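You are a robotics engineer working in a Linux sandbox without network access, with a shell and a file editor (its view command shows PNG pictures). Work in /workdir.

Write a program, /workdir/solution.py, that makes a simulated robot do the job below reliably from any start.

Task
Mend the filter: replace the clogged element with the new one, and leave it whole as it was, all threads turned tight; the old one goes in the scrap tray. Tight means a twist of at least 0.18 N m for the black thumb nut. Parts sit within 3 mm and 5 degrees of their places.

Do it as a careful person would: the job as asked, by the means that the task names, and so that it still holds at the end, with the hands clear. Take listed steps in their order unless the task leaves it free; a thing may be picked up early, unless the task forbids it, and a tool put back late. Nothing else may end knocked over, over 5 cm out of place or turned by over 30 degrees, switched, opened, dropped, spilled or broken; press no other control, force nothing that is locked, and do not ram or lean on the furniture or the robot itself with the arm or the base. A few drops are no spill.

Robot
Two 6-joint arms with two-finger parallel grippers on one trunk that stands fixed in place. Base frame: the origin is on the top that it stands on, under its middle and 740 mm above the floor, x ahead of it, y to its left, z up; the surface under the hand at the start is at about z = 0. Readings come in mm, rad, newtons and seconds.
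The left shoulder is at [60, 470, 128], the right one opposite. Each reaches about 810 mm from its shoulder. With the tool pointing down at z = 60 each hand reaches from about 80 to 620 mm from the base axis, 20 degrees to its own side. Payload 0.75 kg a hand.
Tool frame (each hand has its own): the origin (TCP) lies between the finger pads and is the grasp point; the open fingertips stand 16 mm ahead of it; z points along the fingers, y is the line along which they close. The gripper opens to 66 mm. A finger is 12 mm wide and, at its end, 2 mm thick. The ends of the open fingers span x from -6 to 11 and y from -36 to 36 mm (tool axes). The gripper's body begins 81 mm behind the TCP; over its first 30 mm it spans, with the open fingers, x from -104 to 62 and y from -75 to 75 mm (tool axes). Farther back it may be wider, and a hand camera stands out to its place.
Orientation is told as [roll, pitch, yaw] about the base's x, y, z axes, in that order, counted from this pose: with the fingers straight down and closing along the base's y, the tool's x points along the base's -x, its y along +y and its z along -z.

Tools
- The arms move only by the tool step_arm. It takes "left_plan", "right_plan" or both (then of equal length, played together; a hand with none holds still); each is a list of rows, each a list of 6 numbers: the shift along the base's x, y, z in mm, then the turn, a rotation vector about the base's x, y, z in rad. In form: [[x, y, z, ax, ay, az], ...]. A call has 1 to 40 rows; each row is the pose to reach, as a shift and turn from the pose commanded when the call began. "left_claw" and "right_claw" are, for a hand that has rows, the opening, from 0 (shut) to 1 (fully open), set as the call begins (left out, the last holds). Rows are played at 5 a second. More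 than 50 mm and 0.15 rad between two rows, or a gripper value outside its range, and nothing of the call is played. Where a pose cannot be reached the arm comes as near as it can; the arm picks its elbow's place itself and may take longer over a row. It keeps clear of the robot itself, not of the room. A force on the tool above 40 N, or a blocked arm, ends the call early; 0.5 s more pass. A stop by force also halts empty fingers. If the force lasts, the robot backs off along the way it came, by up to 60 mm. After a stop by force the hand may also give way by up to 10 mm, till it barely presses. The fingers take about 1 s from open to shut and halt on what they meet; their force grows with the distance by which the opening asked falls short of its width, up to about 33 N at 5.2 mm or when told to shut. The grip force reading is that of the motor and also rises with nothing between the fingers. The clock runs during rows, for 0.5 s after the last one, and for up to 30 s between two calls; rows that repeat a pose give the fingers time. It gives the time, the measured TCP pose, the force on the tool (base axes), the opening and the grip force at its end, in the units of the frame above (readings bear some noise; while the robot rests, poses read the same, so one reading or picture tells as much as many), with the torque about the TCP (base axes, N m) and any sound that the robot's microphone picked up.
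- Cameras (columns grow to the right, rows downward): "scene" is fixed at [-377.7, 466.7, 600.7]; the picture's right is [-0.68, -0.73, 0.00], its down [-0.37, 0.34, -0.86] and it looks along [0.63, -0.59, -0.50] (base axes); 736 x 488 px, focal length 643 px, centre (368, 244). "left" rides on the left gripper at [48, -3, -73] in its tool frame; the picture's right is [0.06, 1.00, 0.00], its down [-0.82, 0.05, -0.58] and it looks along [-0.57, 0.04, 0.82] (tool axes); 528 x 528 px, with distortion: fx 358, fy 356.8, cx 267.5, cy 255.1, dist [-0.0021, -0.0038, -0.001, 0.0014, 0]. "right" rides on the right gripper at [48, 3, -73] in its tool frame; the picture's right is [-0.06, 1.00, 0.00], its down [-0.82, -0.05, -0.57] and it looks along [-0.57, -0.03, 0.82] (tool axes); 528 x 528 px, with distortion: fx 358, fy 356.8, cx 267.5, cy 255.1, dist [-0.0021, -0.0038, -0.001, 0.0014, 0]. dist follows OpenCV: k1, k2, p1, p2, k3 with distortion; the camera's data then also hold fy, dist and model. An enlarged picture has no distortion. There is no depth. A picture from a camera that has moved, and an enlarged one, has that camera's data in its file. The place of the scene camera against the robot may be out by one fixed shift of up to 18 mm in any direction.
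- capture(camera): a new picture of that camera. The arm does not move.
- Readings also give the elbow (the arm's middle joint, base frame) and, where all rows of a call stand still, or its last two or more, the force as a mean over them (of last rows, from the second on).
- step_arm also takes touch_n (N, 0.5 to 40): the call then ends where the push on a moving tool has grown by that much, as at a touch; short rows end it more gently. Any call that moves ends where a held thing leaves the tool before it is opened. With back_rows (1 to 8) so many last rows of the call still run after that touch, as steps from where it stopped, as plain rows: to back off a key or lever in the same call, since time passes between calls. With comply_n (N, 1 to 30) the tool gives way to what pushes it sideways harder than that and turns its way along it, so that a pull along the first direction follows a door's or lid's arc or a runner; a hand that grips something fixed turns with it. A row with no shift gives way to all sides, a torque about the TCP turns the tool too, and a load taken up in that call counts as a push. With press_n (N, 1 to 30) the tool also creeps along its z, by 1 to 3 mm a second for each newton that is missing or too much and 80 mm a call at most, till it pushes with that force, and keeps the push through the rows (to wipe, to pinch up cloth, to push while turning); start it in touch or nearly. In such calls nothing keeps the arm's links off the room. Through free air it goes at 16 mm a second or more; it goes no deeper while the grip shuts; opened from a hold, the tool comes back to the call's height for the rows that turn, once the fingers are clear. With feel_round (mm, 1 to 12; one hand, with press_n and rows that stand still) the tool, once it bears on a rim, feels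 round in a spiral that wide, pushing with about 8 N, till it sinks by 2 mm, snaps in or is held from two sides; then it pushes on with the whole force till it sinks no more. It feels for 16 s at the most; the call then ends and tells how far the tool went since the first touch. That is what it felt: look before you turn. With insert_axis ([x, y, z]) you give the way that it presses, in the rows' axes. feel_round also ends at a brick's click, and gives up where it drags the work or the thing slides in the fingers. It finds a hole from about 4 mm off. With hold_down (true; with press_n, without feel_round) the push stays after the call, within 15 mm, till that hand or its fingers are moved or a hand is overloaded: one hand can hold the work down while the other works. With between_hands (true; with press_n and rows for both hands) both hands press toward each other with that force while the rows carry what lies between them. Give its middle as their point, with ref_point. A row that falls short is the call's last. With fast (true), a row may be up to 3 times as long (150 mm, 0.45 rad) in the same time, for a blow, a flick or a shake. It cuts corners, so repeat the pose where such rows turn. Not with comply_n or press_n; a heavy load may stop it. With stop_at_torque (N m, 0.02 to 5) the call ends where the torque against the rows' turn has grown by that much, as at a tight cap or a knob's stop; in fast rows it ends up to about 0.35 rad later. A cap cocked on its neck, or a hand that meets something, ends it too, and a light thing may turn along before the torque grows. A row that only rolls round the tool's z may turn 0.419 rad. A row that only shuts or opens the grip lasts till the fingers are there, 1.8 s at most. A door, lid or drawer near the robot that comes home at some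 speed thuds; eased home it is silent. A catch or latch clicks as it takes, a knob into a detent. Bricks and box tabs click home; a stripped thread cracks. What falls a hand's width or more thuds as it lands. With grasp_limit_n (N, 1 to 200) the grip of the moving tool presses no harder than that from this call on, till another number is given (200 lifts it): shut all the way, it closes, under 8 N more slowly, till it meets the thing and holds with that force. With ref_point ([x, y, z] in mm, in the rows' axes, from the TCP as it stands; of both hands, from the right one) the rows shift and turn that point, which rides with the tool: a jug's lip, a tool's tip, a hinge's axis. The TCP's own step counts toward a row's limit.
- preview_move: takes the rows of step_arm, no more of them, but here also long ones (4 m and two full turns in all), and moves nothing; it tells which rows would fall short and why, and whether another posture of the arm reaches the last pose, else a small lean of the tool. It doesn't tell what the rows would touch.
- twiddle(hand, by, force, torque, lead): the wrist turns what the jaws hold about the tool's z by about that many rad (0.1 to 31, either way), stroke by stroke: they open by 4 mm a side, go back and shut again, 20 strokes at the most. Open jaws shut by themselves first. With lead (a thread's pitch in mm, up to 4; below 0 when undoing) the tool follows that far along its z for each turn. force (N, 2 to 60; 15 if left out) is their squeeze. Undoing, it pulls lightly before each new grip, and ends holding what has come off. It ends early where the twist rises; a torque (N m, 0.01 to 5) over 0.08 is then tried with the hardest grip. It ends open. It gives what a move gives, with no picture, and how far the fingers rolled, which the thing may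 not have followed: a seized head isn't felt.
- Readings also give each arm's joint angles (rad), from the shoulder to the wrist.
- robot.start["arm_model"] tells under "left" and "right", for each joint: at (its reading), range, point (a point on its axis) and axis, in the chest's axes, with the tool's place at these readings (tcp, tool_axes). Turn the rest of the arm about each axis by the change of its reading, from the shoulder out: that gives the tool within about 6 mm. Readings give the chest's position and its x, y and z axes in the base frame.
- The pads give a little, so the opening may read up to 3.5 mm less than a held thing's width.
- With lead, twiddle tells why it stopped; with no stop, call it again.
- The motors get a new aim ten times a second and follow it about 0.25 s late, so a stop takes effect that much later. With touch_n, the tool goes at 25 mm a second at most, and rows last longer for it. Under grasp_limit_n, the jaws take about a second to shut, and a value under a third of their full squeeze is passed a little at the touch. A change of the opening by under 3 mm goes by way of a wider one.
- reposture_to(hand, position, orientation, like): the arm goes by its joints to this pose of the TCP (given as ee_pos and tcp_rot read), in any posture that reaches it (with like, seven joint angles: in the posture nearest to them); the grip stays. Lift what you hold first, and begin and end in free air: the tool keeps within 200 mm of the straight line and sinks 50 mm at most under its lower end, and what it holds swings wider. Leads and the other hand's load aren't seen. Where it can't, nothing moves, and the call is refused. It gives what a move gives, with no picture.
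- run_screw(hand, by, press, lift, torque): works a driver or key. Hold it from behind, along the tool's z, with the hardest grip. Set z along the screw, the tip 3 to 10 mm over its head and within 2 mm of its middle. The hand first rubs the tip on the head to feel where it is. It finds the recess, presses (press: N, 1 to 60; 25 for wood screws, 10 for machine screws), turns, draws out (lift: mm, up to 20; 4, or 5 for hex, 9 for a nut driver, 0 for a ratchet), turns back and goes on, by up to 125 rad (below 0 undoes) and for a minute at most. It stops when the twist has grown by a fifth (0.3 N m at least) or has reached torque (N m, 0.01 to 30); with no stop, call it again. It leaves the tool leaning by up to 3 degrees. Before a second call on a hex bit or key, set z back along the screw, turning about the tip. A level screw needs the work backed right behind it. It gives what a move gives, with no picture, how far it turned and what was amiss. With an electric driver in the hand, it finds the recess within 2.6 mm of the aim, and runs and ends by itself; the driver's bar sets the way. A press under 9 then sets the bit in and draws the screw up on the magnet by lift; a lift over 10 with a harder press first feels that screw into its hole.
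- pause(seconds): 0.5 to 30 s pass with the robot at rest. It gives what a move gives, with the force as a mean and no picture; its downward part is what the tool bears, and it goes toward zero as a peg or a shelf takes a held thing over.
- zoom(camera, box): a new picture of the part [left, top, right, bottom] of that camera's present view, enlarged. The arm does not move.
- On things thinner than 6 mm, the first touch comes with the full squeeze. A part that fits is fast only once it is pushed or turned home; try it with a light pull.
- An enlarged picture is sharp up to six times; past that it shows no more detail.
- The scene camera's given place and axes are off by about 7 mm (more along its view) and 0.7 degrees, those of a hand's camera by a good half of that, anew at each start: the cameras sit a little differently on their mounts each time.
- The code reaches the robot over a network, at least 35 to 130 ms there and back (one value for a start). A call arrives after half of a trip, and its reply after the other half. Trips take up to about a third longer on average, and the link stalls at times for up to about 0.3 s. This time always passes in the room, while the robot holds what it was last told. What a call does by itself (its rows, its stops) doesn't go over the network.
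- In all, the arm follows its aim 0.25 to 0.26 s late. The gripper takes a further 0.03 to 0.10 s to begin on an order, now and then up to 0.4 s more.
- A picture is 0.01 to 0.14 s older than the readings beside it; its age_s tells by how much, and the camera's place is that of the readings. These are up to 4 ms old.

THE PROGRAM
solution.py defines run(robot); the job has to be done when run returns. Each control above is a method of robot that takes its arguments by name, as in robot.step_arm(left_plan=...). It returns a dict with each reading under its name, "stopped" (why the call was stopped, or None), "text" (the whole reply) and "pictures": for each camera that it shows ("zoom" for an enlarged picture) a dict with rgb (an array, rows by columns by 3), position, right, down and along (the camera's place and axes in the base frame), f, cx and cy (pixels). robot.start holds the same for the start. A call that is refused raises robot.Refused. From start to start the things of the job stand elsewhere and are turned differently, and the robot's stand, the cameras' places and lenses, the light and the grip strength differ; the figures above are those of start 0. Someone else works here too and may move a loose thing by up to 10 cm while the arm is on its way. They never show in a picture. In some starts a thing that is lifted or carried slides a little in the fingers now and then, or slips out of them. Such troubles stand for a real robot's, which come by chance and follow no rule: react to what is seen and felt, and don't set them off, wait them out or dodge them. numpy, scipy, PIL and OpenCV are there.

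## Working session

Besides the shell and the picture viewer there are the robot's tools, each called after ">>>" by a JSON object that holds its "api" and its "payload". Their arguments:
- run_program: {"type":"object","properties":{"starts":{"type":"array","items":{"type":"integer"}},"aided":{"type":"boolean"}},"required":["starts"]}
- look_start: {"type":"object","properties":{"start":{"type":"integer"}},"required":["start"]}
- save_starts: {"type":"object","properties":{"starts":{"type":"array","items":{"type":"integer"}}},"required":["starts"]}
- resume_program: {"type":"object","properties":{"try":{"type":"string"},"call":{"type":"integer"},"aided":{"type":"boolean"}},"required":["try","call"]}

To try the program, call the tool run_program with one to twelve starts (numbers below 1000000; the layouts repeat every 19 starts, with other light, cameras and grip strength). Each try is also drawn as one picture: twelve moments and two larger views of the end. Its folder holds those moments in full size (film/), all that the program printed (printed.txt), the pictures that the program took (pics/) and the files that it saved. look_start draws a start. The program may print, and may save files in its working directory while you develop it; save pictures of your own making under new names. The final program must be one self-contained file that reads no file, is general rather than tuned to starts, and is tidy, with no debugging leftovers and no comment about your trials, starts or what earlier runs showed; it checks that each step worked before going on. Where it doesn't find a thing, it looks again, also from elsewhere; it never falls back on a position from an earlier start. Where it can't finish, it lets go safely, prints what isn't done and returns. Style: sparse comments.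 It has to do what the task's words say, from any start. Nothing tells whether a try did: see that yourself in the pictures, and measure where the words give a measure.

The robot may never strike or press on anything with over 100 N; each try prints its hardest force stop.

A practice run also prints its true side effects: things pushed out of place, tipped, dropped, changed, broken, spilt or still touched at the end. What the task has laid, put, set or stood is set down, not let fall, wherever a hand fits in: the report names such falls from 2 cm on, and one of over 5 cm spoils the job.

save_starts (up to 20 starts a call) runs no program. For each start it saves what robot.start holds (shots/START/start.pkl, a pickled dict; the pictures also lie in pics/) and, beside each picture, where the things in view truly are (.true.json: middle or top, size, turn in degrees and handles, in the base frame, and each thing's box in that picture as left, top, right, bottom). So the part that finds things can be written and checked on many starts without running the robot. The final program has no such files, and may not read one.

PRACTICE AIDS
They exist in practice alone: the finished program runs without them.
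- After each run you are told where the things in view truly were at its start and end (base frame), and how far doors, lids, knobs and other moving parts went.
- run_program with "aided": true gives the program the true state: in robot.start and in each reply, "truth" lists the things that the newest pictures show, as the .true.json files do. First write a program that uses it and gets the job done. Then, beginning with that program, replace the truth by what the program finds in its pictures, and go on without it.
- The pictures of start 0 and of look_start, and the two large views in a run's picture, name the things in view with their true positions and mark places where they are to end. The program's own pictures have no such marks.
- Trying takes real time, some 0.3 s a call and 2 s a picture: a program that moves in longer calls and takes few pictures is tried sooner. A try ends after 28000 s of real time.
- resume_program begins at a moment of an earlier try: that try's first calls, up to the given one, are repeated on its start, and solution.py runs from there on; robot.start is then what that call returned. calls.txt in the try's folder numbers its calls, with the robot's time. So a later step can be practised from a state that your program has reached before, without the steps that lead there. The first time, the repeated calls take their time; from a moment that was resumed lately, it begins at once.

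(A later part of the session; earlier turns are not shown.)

View /workdir/pics/scenes0.png

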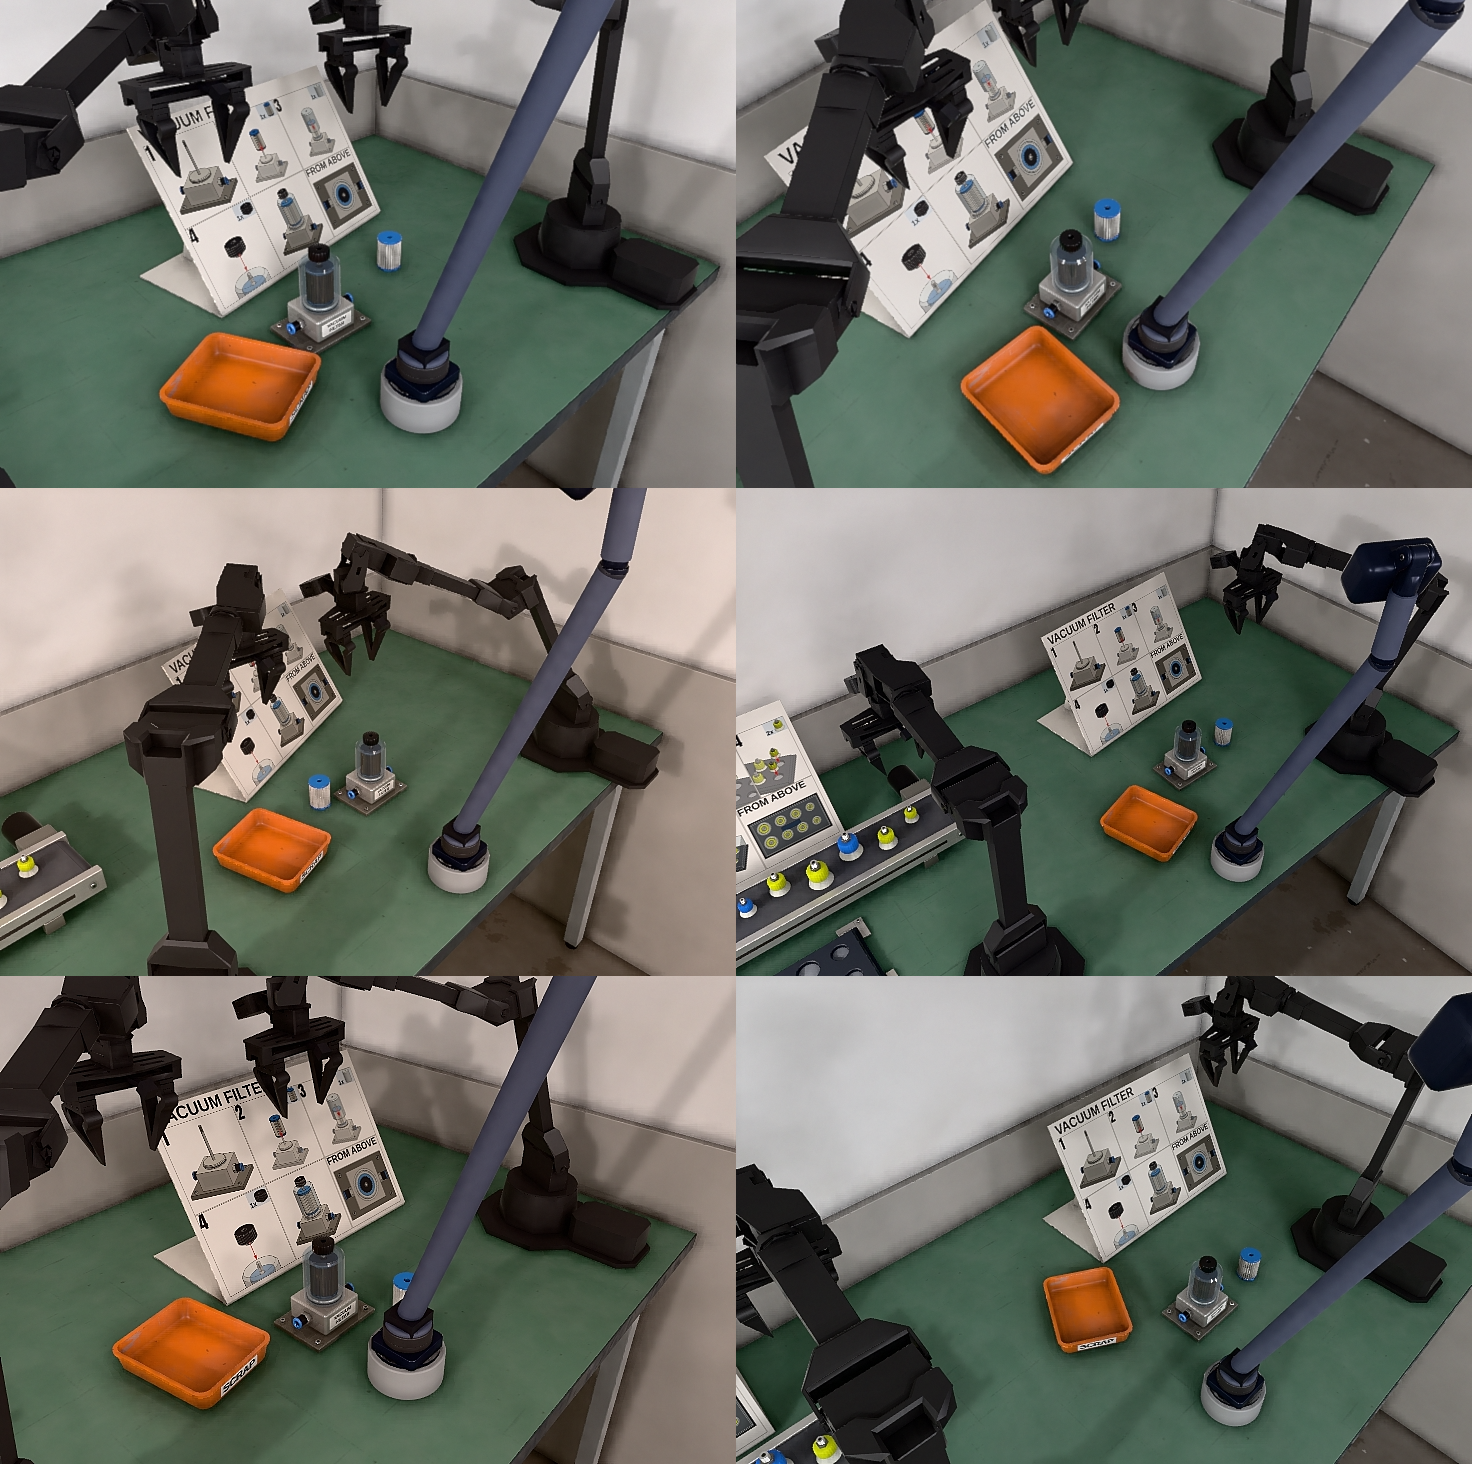

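View /workdir/pics/scenes6.png

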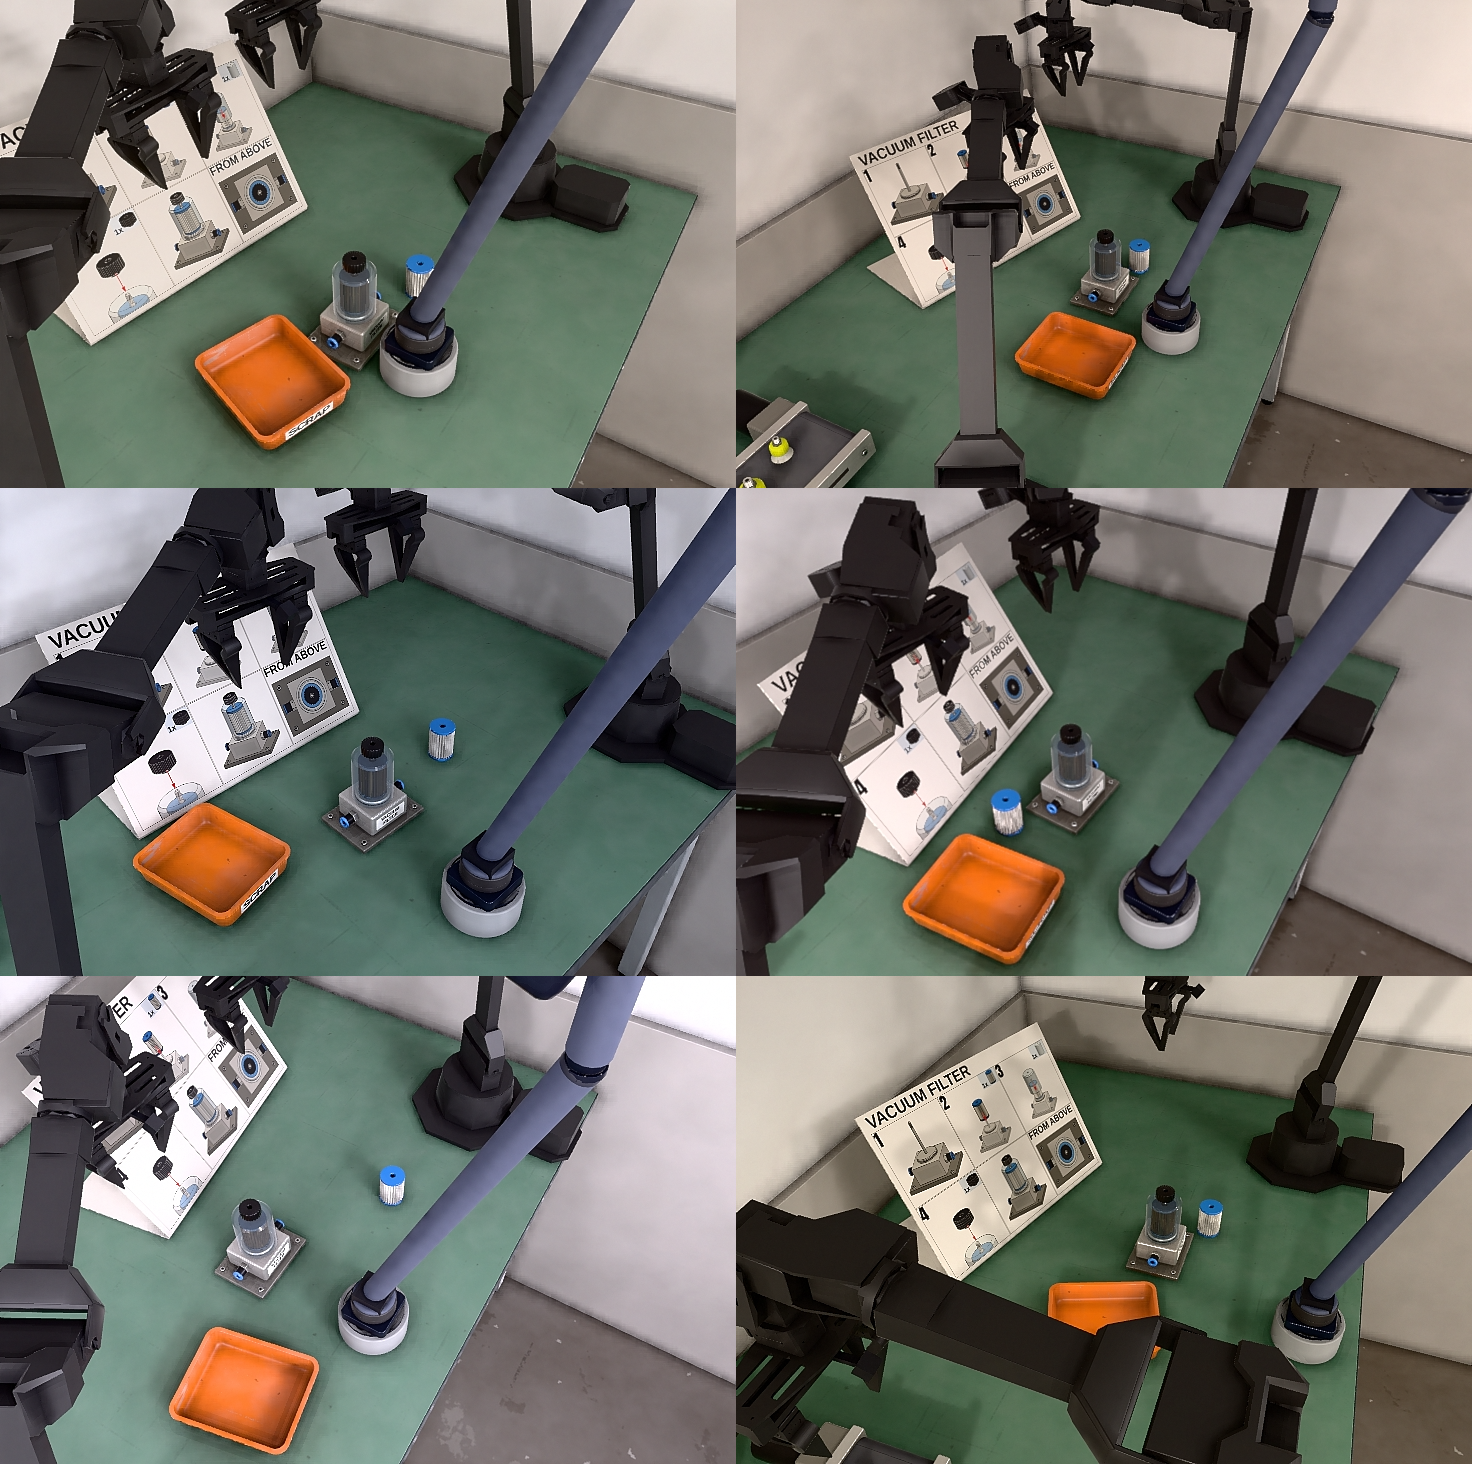

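View /workdir/pics/scenes12.png

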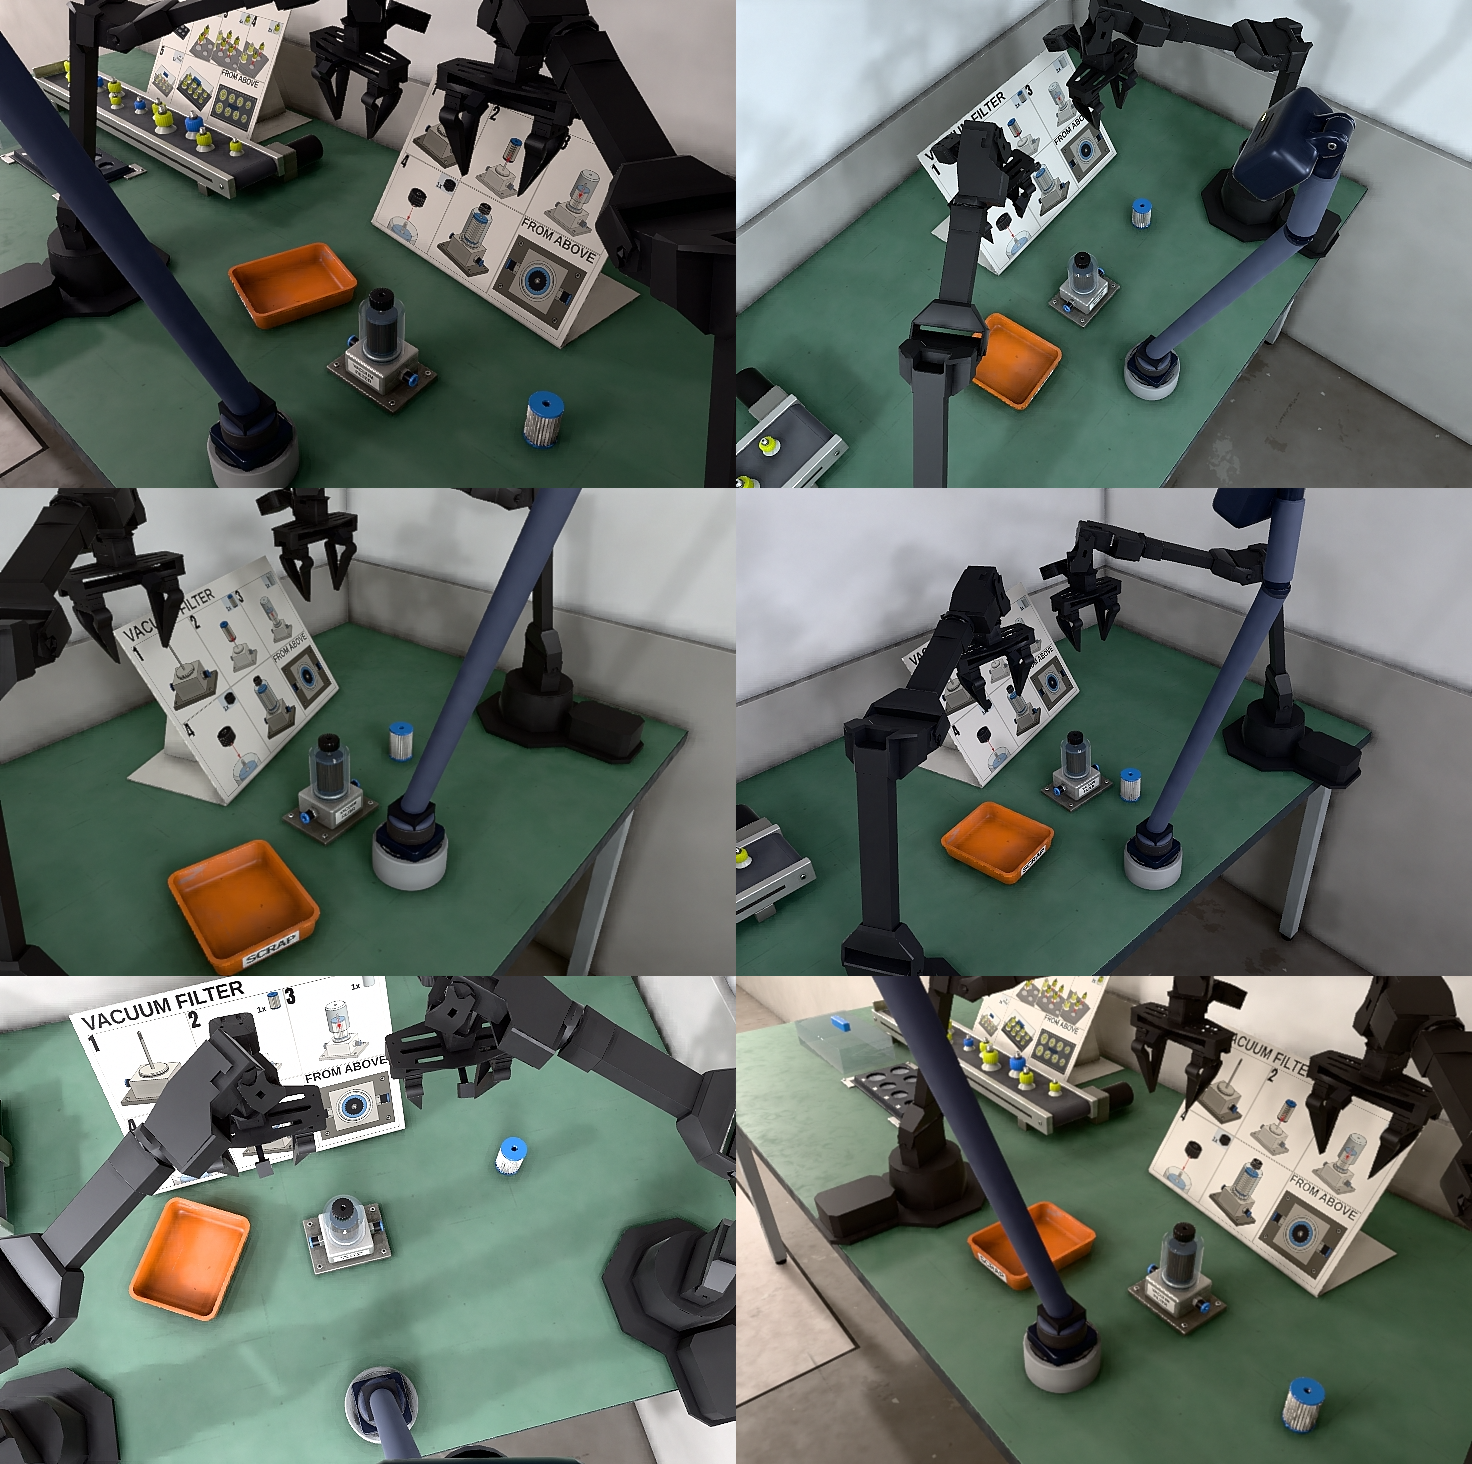

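```bash
mkdir -p /workdir/dev; cd /workdir; cat > dev/lib.py <<'EOF'
import numpy as np, pickle, cv2, time
from scipy.spatial.transform import Rotation as Rot
R0=np.diag([-1.,1,-1])
def rpy(r): return Rot.from_euler('xyz',r).as_matrix()@R0
def rv(v): return Rot.from_rotvec(v).as_matrix()
def lg(R): return Rot.from_matrix(R).as_rotvec()
class X:
    def __init__(s,robot):
        s.r=robot; s.last=robot.start; s.log=[]
        s.cmd={h:s.pose(h) for h in('left','right')}
    def pose(s,h): return np.array(s.last[h+'_ee_pos'],float),rpy(s.last[h+'_tcp_rot'])
    def rec(s,tag,res):
        s.log.append((tag,res)); 
        if 'left_ee_pos' in res: s.last=res
        return res
    def save(s): pickle.dump(s.log,open('log.pkl','wb'))
    def move(s,h,p,R,step=30,**kw):
        p0,Rc=s.cmd[h]; d=np.array(p,float)-p0; w=lg(R@Rc.T)
        n=int(max(1,np.ceil(np.linalg.norm(d)/step),np.ceil(np.linalg.norm(w)/0.12)))
        rows=[list(d*(i+1)/n)+list(w*(i+1)/n) for i in range(n)]
        res=s.rec('move',s.r.step_arm(**{h+'_plan':rows},**kw)); s.cmd[h]=(np.array(p,float),R)
        q,Q=s.pose(h)
        print(h,'cmd',np.round(p,1),'err',np.round(q-p,1),np.round(np.degrees(lg(Q@R.T)),2),'F',res[h+'_ft_force'],res[h+'_moment'],'open',res[h+'_opening'],res['stopped'],'t',res['t'])
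        return res
    def cap(s,c,tag=''): return s.rec('cap'+tag,s.r.capture(camera=c))
    def zoom(s,c,b,tag=''): return s.rec('zoom'+tag,s.r.zoom(camera=c,box=[int(v) for v in b]))
def proj(c,P):
    d=np.asarray(P,float)-c['position']; z=d@c['along']
    return np.stack([c['cx']+c['f']*(d@c['right'])/z,c['cy']+c.get('fy',c['f'])*(d@c['down'])/z],-1)
EOF
cat > solution.py <<'EOF'
import sys; sys.path.insert(0,'/workdir/dev')
exec(open('/workdir/dev/lib.py').read())
def run(robot):
    x=X(robot)
    print({k:v for k,v in robot.start.items() if k not in('pictures','text','arm_model')})
    sc=robot.start['pictures']['scene']
    u,v=proj(sc,[205,-10,70])
    r=x.zoom('scene',[u-61,v-65,u+61,v+65]); print(r['text']); print({k:v for k,v in r['pictures']['zoom'].items() if k!='rgb'}, r['pictures']['zoom']['rgb'].shape, r.keys())
    r=x.move('left',[268,300,284],R0); print(r['text'], r.keys(), r['pictures'].keys())
    x.zoom('scene',[120,60,390,320])
    x.move('right',[205,-10,230],R0)
    r=x.cap('right'); print(r['text'], r.keys())
    r=x.zoom('right',[150,0,390,240]); print({k:v for k,v in r['pictures']['zoom'].items() if k!='rgb'}, r['pictures']['zoom']['rgb'].shape)
    x.move('right',[205,-10,170],R0)
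    x.cap('right')
    x.move('right',[255,-10,170],R0)
    x.cap('right')
    x.move('right',[205,-10,170],R0,right_claw=0.0)
    x.move('right',[205,-10,170],R0)
    x.cap('right')
    x.save()
EOF
```

```text
(no output)
```

>>> {"api": "run_program", "payload": {"starts": [0], "aided": true}}

```text
start 0: the program ran to its end; ended at 8 s after 13 calls; force stops 0; side effects: none; picture: runs/002_start0/film.png
truly, at the start (base frame, mm): element middle [258.0, -204.0, 28.0], turned 82.0 degrees; clear filter bowl middle [205.0, -10.0, 80.0], turned -90.0 degrees; black thumb nut middle [205.0, -10.0, 126.0], turned -90.0 degrees; clogged element middle [205.0, -10.0, 79.0], turned -90.0 degrees; scrap tray top [161.0, 153.0, 4.0], turned -62.0 degrees; filter leaflet middle [457.0, -102.0, 133.0], turned -79.0 degrees; scrap tray middle [161.0, 153.0, 18.0], turned -62.0 degrees
truly, at the end (base frame, mm): element middle [258.0, -204.0, 28.0], turned 82.0 degrees; clear filter bowl middle [205.0, -10.0, 80.0], turned -90.0 degrees; black thumb nut middle [205.0, -10.0, 126.0], turned -90.0 degrees; clogged element middle [205.0, -10.0, 79.0], turned -90.0 degrees; scrap tray top [161.0, 153.0, 4.0], turned -62.0 degrees; scrap tray middle [161.0, 153.0, 18.0], turned -62.0 degrees; filter leaflet middle [457.0, -102.0, 133.0], turned -79.0 degrees
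, 'down': array([-0.3694,  0.3423, -0.8639]), 'along': array([ 0.6337, -0.5872, -0.5037]), 'f': 2414.9, 'cx': 491.9, 'cy': 33.8, 'age_s': 0.049} (488, 736, 3) dict_keys(['stopped', 'text', '3.75 times; it has an f, cx and cy of its own', 'truth', 'pictures'])
left cmd [268 300 284] err [ 0.8 -0.5  3.9] [ 0.11  0.23 -0.  ] F [5.3, -4.1, 4.3] [0.11, 0.17, 0.02] open 65.9 None t 2.0
t: 2.0
left_ee_pos: [268.8, 299.5, 287.9]
left_tcp_rot: [0.002, 0.004, 0.0]
left_ft_force: [5.3, -4.1, 4.3]
left_moment: [0.11, 0.17, 0.02]
left_opening: 65.9
left_gripper_force: 0.0
left_joint angles: [0.684, -0.276, 0.0, 1.665, 0.002, 1.759, 0.682]
left_elbow: [43.1, 487.2, 434.2]
right_ee_pos: [300.7, -185.5, 284.8]
right_tcp_rot: [-0.013, 0.009, 0.005]
right_ft_force: [-1.1, -1.0, -0.7]
right_moment: [0.06, -0.01, -0.01]
right_opening: 65.9
right_gripper_force: 0.1
right_joint angles: [0.869, 0.075, 0.0, 1.288, 0.0, 1.792, 0.864]
right_elbow: [111.2, -404.1, 421.8]
left joints allow a turn about the tool's z of: [3.665, -2.269]
chest position: [-0.1, 0.1, 128.0]
chest axes: [[1.0, 0.0, 0.0], [0.0, 1.0, 0.0], [0.0, 0.0, 1.0]] dict_keys(['stopped', 'text', 't', 'left_ee_pos', 'left_tcp_rot', 'left_ft_force', 'left_moment', 'left_opening', 'left_gripper_force', 'left_joint angles', 'left_elbow', 'right_ee_pos', 'right_tcp_rot', 'right_ft_force', 'right_moment', 'right_opening', 'right_gripper_force', 'right_joint angles', 'right_elbow', "left joints allow a turn about the tool's z of", 'chest position', 'chest axes', 'truth', 'pictures']) dict_keys([])
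right cmd [205 -10 230] err [-1.  -2.7 -1. ] [-0.29  0.06  0.29] F [-4.2, -10.8, -6.2] [0.21, -0.02, 0.06] open 65.9 None t 4.0
taken dict_keys(['stopped', 'text', 'taken', 'truth', 'pictures'])
{'position': array([155.6,  -9.2, 301.9]), 'right': array([ 0.0557,  0.9984, -0.0052]), 'down': array([ 0.8175, -0.0425,  0.5744]), 'along': array([ 0.5732, -0.0363, -0.8185]), 'f': 783.5, 'cx': 259.2, 'cy': 560.8, 'age_s': 0.029} (528, 528, 3)
right cmd [205 -10 170] err [ 0.2 -0.1 -7.6] [-0.8   0.23  0.12] F [4.1, 10.6, 2.8] [-0.2, 0.13, 0.01] open 65.9 None t 5.3
right cmd [255 -10 170] err [-0.7 -3.3 -1.9] [-0.   -0.4  -0.23] F [-5.0, -10.5, -4.1] [0.24, -0.06, -0.02] open 65.9 None t 6.3
right cmd [205 -10 170] err [-0.8  0.8 -9.8] [-0.97 -0.12  0.63] F [3.2, 12.7, 3.1] [-0.17, 0.02, -0.02] open 2.1 None t 7.3
right cmd [205 -10 170] err [ -0.9   0.4 -10.1] [-0.97 -0.01  0.63] F [4.5, 11.4, 2.0] [-0.24, 0.03, 0.05] open 0.0 None t 8.1
```

```bash
cd /workdir; ls runs/002_start0 runs/002_start0/*/; cat runs/002_start0/calls.txt; head -c 3000 runs/002_start0/printed.txt
cat > dev/mont.py <<'EOF'
import sys
from PIL import Image
out=sys.argv[1]; cols=int(sys.argv[2]); ims=[Image.open(f).convert('RGB') for f in sys.argv[3:]]
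w=max(i.width for i in ims); h=max(i.height for i in ims)
W=Image.new('RGB',(w*cols,h*((len(ims)+cols-1)//cols)))
for k,i in enumerate(ims): W.paste(i,((k%cols)*w,(k//cols)*h))
W.save(out)
EOF
python3 dev/mont.py pics/m.png 2 $(ls runs/002_start0/pics/*.png | grep -v /000_ )
```

```text
runs/002_start0:
calls.txt
film
film.png
log.pkl
pics
printed.txt
solution.py

runs/002_start0/film/:
00_0s.png
01_0s.png
02_0s.png
03_5s.png
04_5s.png
05_5s.png
06_5s.png
07_5s.png
08_5s.png
09_8s.png
10_8s.png
11_8s.png

runs/002_start0/pics/:
000_left.json
000_left.png
000_right.json
000_right.png
000_scene.json
000_scene.png
001_zoom.json
001_zoom.png
003_zoom.json
003_zoom.png
005_right.json
005_right.png
006_zoom.json
006_zoom.png
009_right.json
009_right.png
011_right.json
011_right.png
014_right.json
014_right.png
1 0.1 s zoom
2 2.0 s step_arm
3 2.1 s zoom
4 4.0 s step_arm
5 4.1 s capture
6 4.1 s zoom
7 5.3 s step_arm
8 5.4 s capture
9 6.3 s step_arm
10 6.4 s capture
11 7.3 s step_arm
12 8.1 s step_arm
13 8.1 s capture
{'stopped': None, 't': 0.0, 'left_ee_pos': [268.1, 105.6, 284.0], 'left_tcp_rot': [0.012, 0.009, -0.005], 'left_ft_force': [-0.1, 0.0, 0.4], 'left_moment': [0.0, 0.0, -0.01], 'left_opening': 65.9, 'left_gripper_force': 0.1, 'left_joint angles': [1.051, 0.257, 0.0, 1.042, 0.002, 1.859, 1.045], 'left_elbow': [129.2, 353.6, 405.0], 'right_ee_pos': [300.6, -185.6, 284.7], 'right_tcp_rot': [-0.013, 0.009, 0.003], 'right_ft_force': [1.0, 0.6, -0.2], 'right_moment': [0.04, -0.03, 0.01], 'right_opening': 65.9, 'right_gripper_force': 0.1, 'right_joint angles': [0.869, 0.075, 0.0, 1.288, 0.0, 1.792, 0.864], 'right_elbow': [113.2, -408.5, 422.7], 'chest position': [-0.1, 0.1, 128.0], 'chest axes': [[1.0, -0.0004, 0.0], [0.0004, 1.0, 0.0], [0.0, 0.0, 1.0]], 'truth': [{'name':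 'element', 'centre': [258.0, -204.0, 28.0], 'size': [39.0, 39.0, 56.0], 'yaw': 82.0, 'tilt': 0, 'foot_top_z': [0.0, 56.0]}, {'name': 'clear filter bowl', 'centre': [205.0, -10.0, 80.0], 'size': [57.0, 57.0, 72.0], 'yaw': -90.0, 'tilt': 0, 'foot_top_z': [44.0, 116.0]}, {'name': 'black thumb nut', 'centre': [205.0, -10.0, 126.0], 'size': [29.0, 29.0, 19.0], 'yaw': -90.0, 'tilt': 0, 'foot_top_z': [116.0, 135.0]}, {'name': 'clogged element', 'centre': [205.0, -10.0, 79.0], 'size': [39.0, 39.0, 56.0], 'yaw': -90.0, 'tilt': 0, 'foot_top_z': [51.0, 107.0]}, {'name': 'scrap tray', 'top': [161.0, 153.0, 4.0], 'size': [114.0, 144.0], 'yaw': -62.0}, {'name': 'filter leaflet', 'centre': [457.0, -102.0, 133.0], 'size': [420.0, 193.0, 265.0], 'yaw': -79.0, 'tilt': 0, 'foot_top_z': [0.0, 265.0]}, {'name': 'scrap tray', 'centre': [161.0, 153.0, 18.0], 'size': [130.0, 160.0, 35.0], 'yaw': -62.0, 'tilt': 0, 'foot_top_z': [0.0, 35.0]}]}
3.75 times; it has an f, cx and cy of its own
{'position': array([-377.7,  466.7,  600.7]), 'right': array([-0.6797, -0.7335,  0.    ]), 'down': array([-0.3694,  0.3423, -0.8639]), 'along': array([ 0.6337, -0.5872, -0.5037]), 'f': 2414.9, 'cx': 491.9, 'cy': 33.8, 'age_s': 0.049} (488, 736, 3) dict_keys(['stopped', 'text', '3.75 times; it has an f, cx and cy of its own', 'truth', 'pictures'])
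left cmd [268 300 284] err [ 0.8 -0.5  3.9] [ 0.11  0.23 -0.  ] F [5.3, -4.1, 4.3] [0.11, 0.17, 0.02] open 65.9 None t 2.0
t: 2.0
left_ee_pos: [268.8, 299.5, 287.9]
left_tcp_rot: [0.002, 0.004, 0.0]
left_ft_force: [5.3, -4.1, 4.3]
left_moment: [0.11, 0.17, 0.02]
left_opening: 65.9
left_gripper_force: 0.0
left_joint angles: [0.684, -0.276, 0.0, 1.665, 0.002, 1.759, 0.682]
left_elbow: [43.1, 487.2, 434.2]
right_ee_pos: [300.7, -185.5, 284.8]
right_tcp_rot: [-0.013, 0.009, 0.005]
right_ft_force: [-1.1, -1.0, -0.7]
right_moment: [0.06, -0.01, -0.01]
right_opening: 65.9
right_gripper_force: 0.1
right_joint angles: [0.869, 0.075, 0.0, 1.288, 0.0, 1.792, 0.864]
right_elbow: [111.2, -404.1, 421.8]
left joints allow a turn about the tool's z of: [3.665, -2.269]
chest position: [-0.1, 0.1, 128.0]
chest axes: [[1.0, 0.0, 0.0], [0.0, 1.0, 0.0], [0.0, 0.0, 1.0]] dict_keys(['stopped', 'text', 't', '
```

View /workdir/pics/m.png

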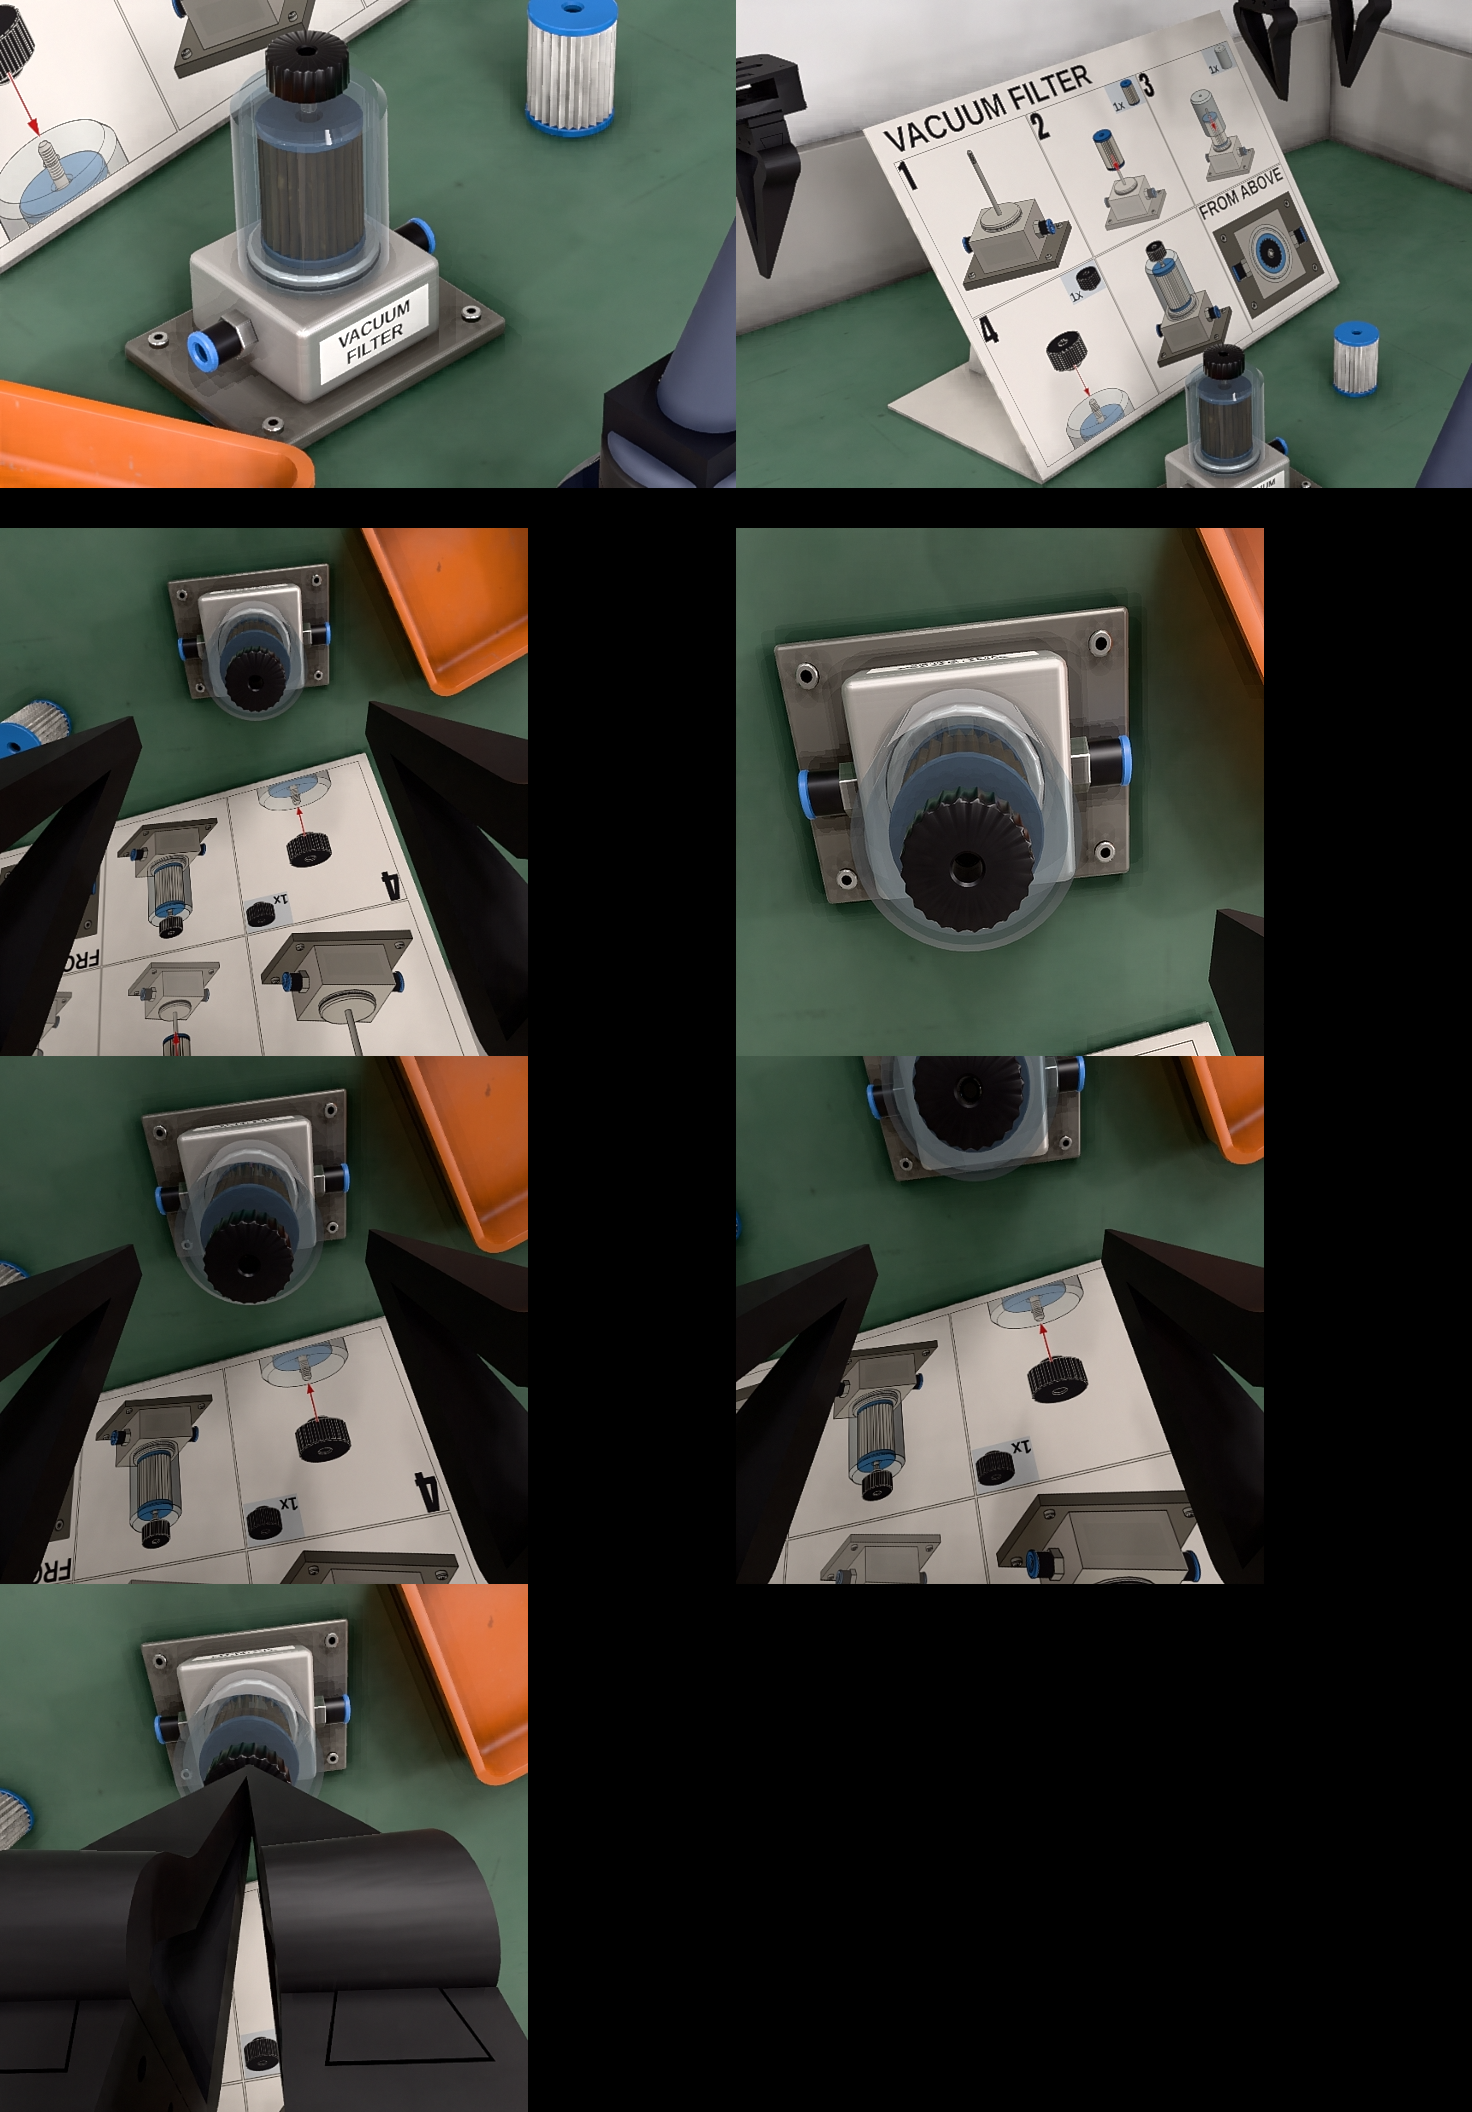

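```bash
cd /workdir; cat > solution.py <<'EOF'
exec(open('/workdir/dev/lib.py').read())
def run(robot):
    x=X(robot)
    T={t['name']:t for t in robot.start['truth'] if 'centre' in t}
    c=np.array(T['black thumb nut']['centre']); c[2]=0
    sc=robot.start['pictures']['scene']
    x.move('left',[268,300,284],R0)
    u,v=proj(sc,c+[0,0,60])
    x.zoom('scene',[u-75,v-75,u+75,v+75])
    def look(d,yaw=0,pitch=0,roll=0):
        x.move('right',c+d,rpy([roll,pitch,yaw]))
        r=x.cap('right'); cam=r['pictures']['right']
        pts=proj(cam,np.array([c+[a,b,z] for a,b,z in[(40,55,0),(40,-55,0),(-40,55,0),(-40,-55,0),(0,0,135)]]))
        lo,hi=pts.min(0)-35,pts.max(0)+35; m=(lo+hi)/2; h=max(hi-lo)/2
        m=np.clip(m,h,528-h)
        x.zoom('right',[m[0]-h,m[1]-h,m[0]+h,m[1]+h])
    look([0,0,240]); look([0,0,200]); look([0,0,170]); look([0,0,200]); look([0,0,240])
    look([-30,0,200]); look([0,0,200]); look([0,30,200]); look([0,0,200]); look([0,-30,200]); look([0,0,200]);look([20,0,200]); look([0,0,200])
    look([0,0,200],0.7); look([0,0,200],1.4); look([0,0,200],0); look([0,0,200],-0.7); look([0,0,200],-1.4); look([0,0,200])
    look([-60,0,200],0,-0.3); look([0,-50,200],0,0,0.3); look([0,50,200],0,0,-0.3)
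    x.save()
EOF
```

```text
(no output)
```

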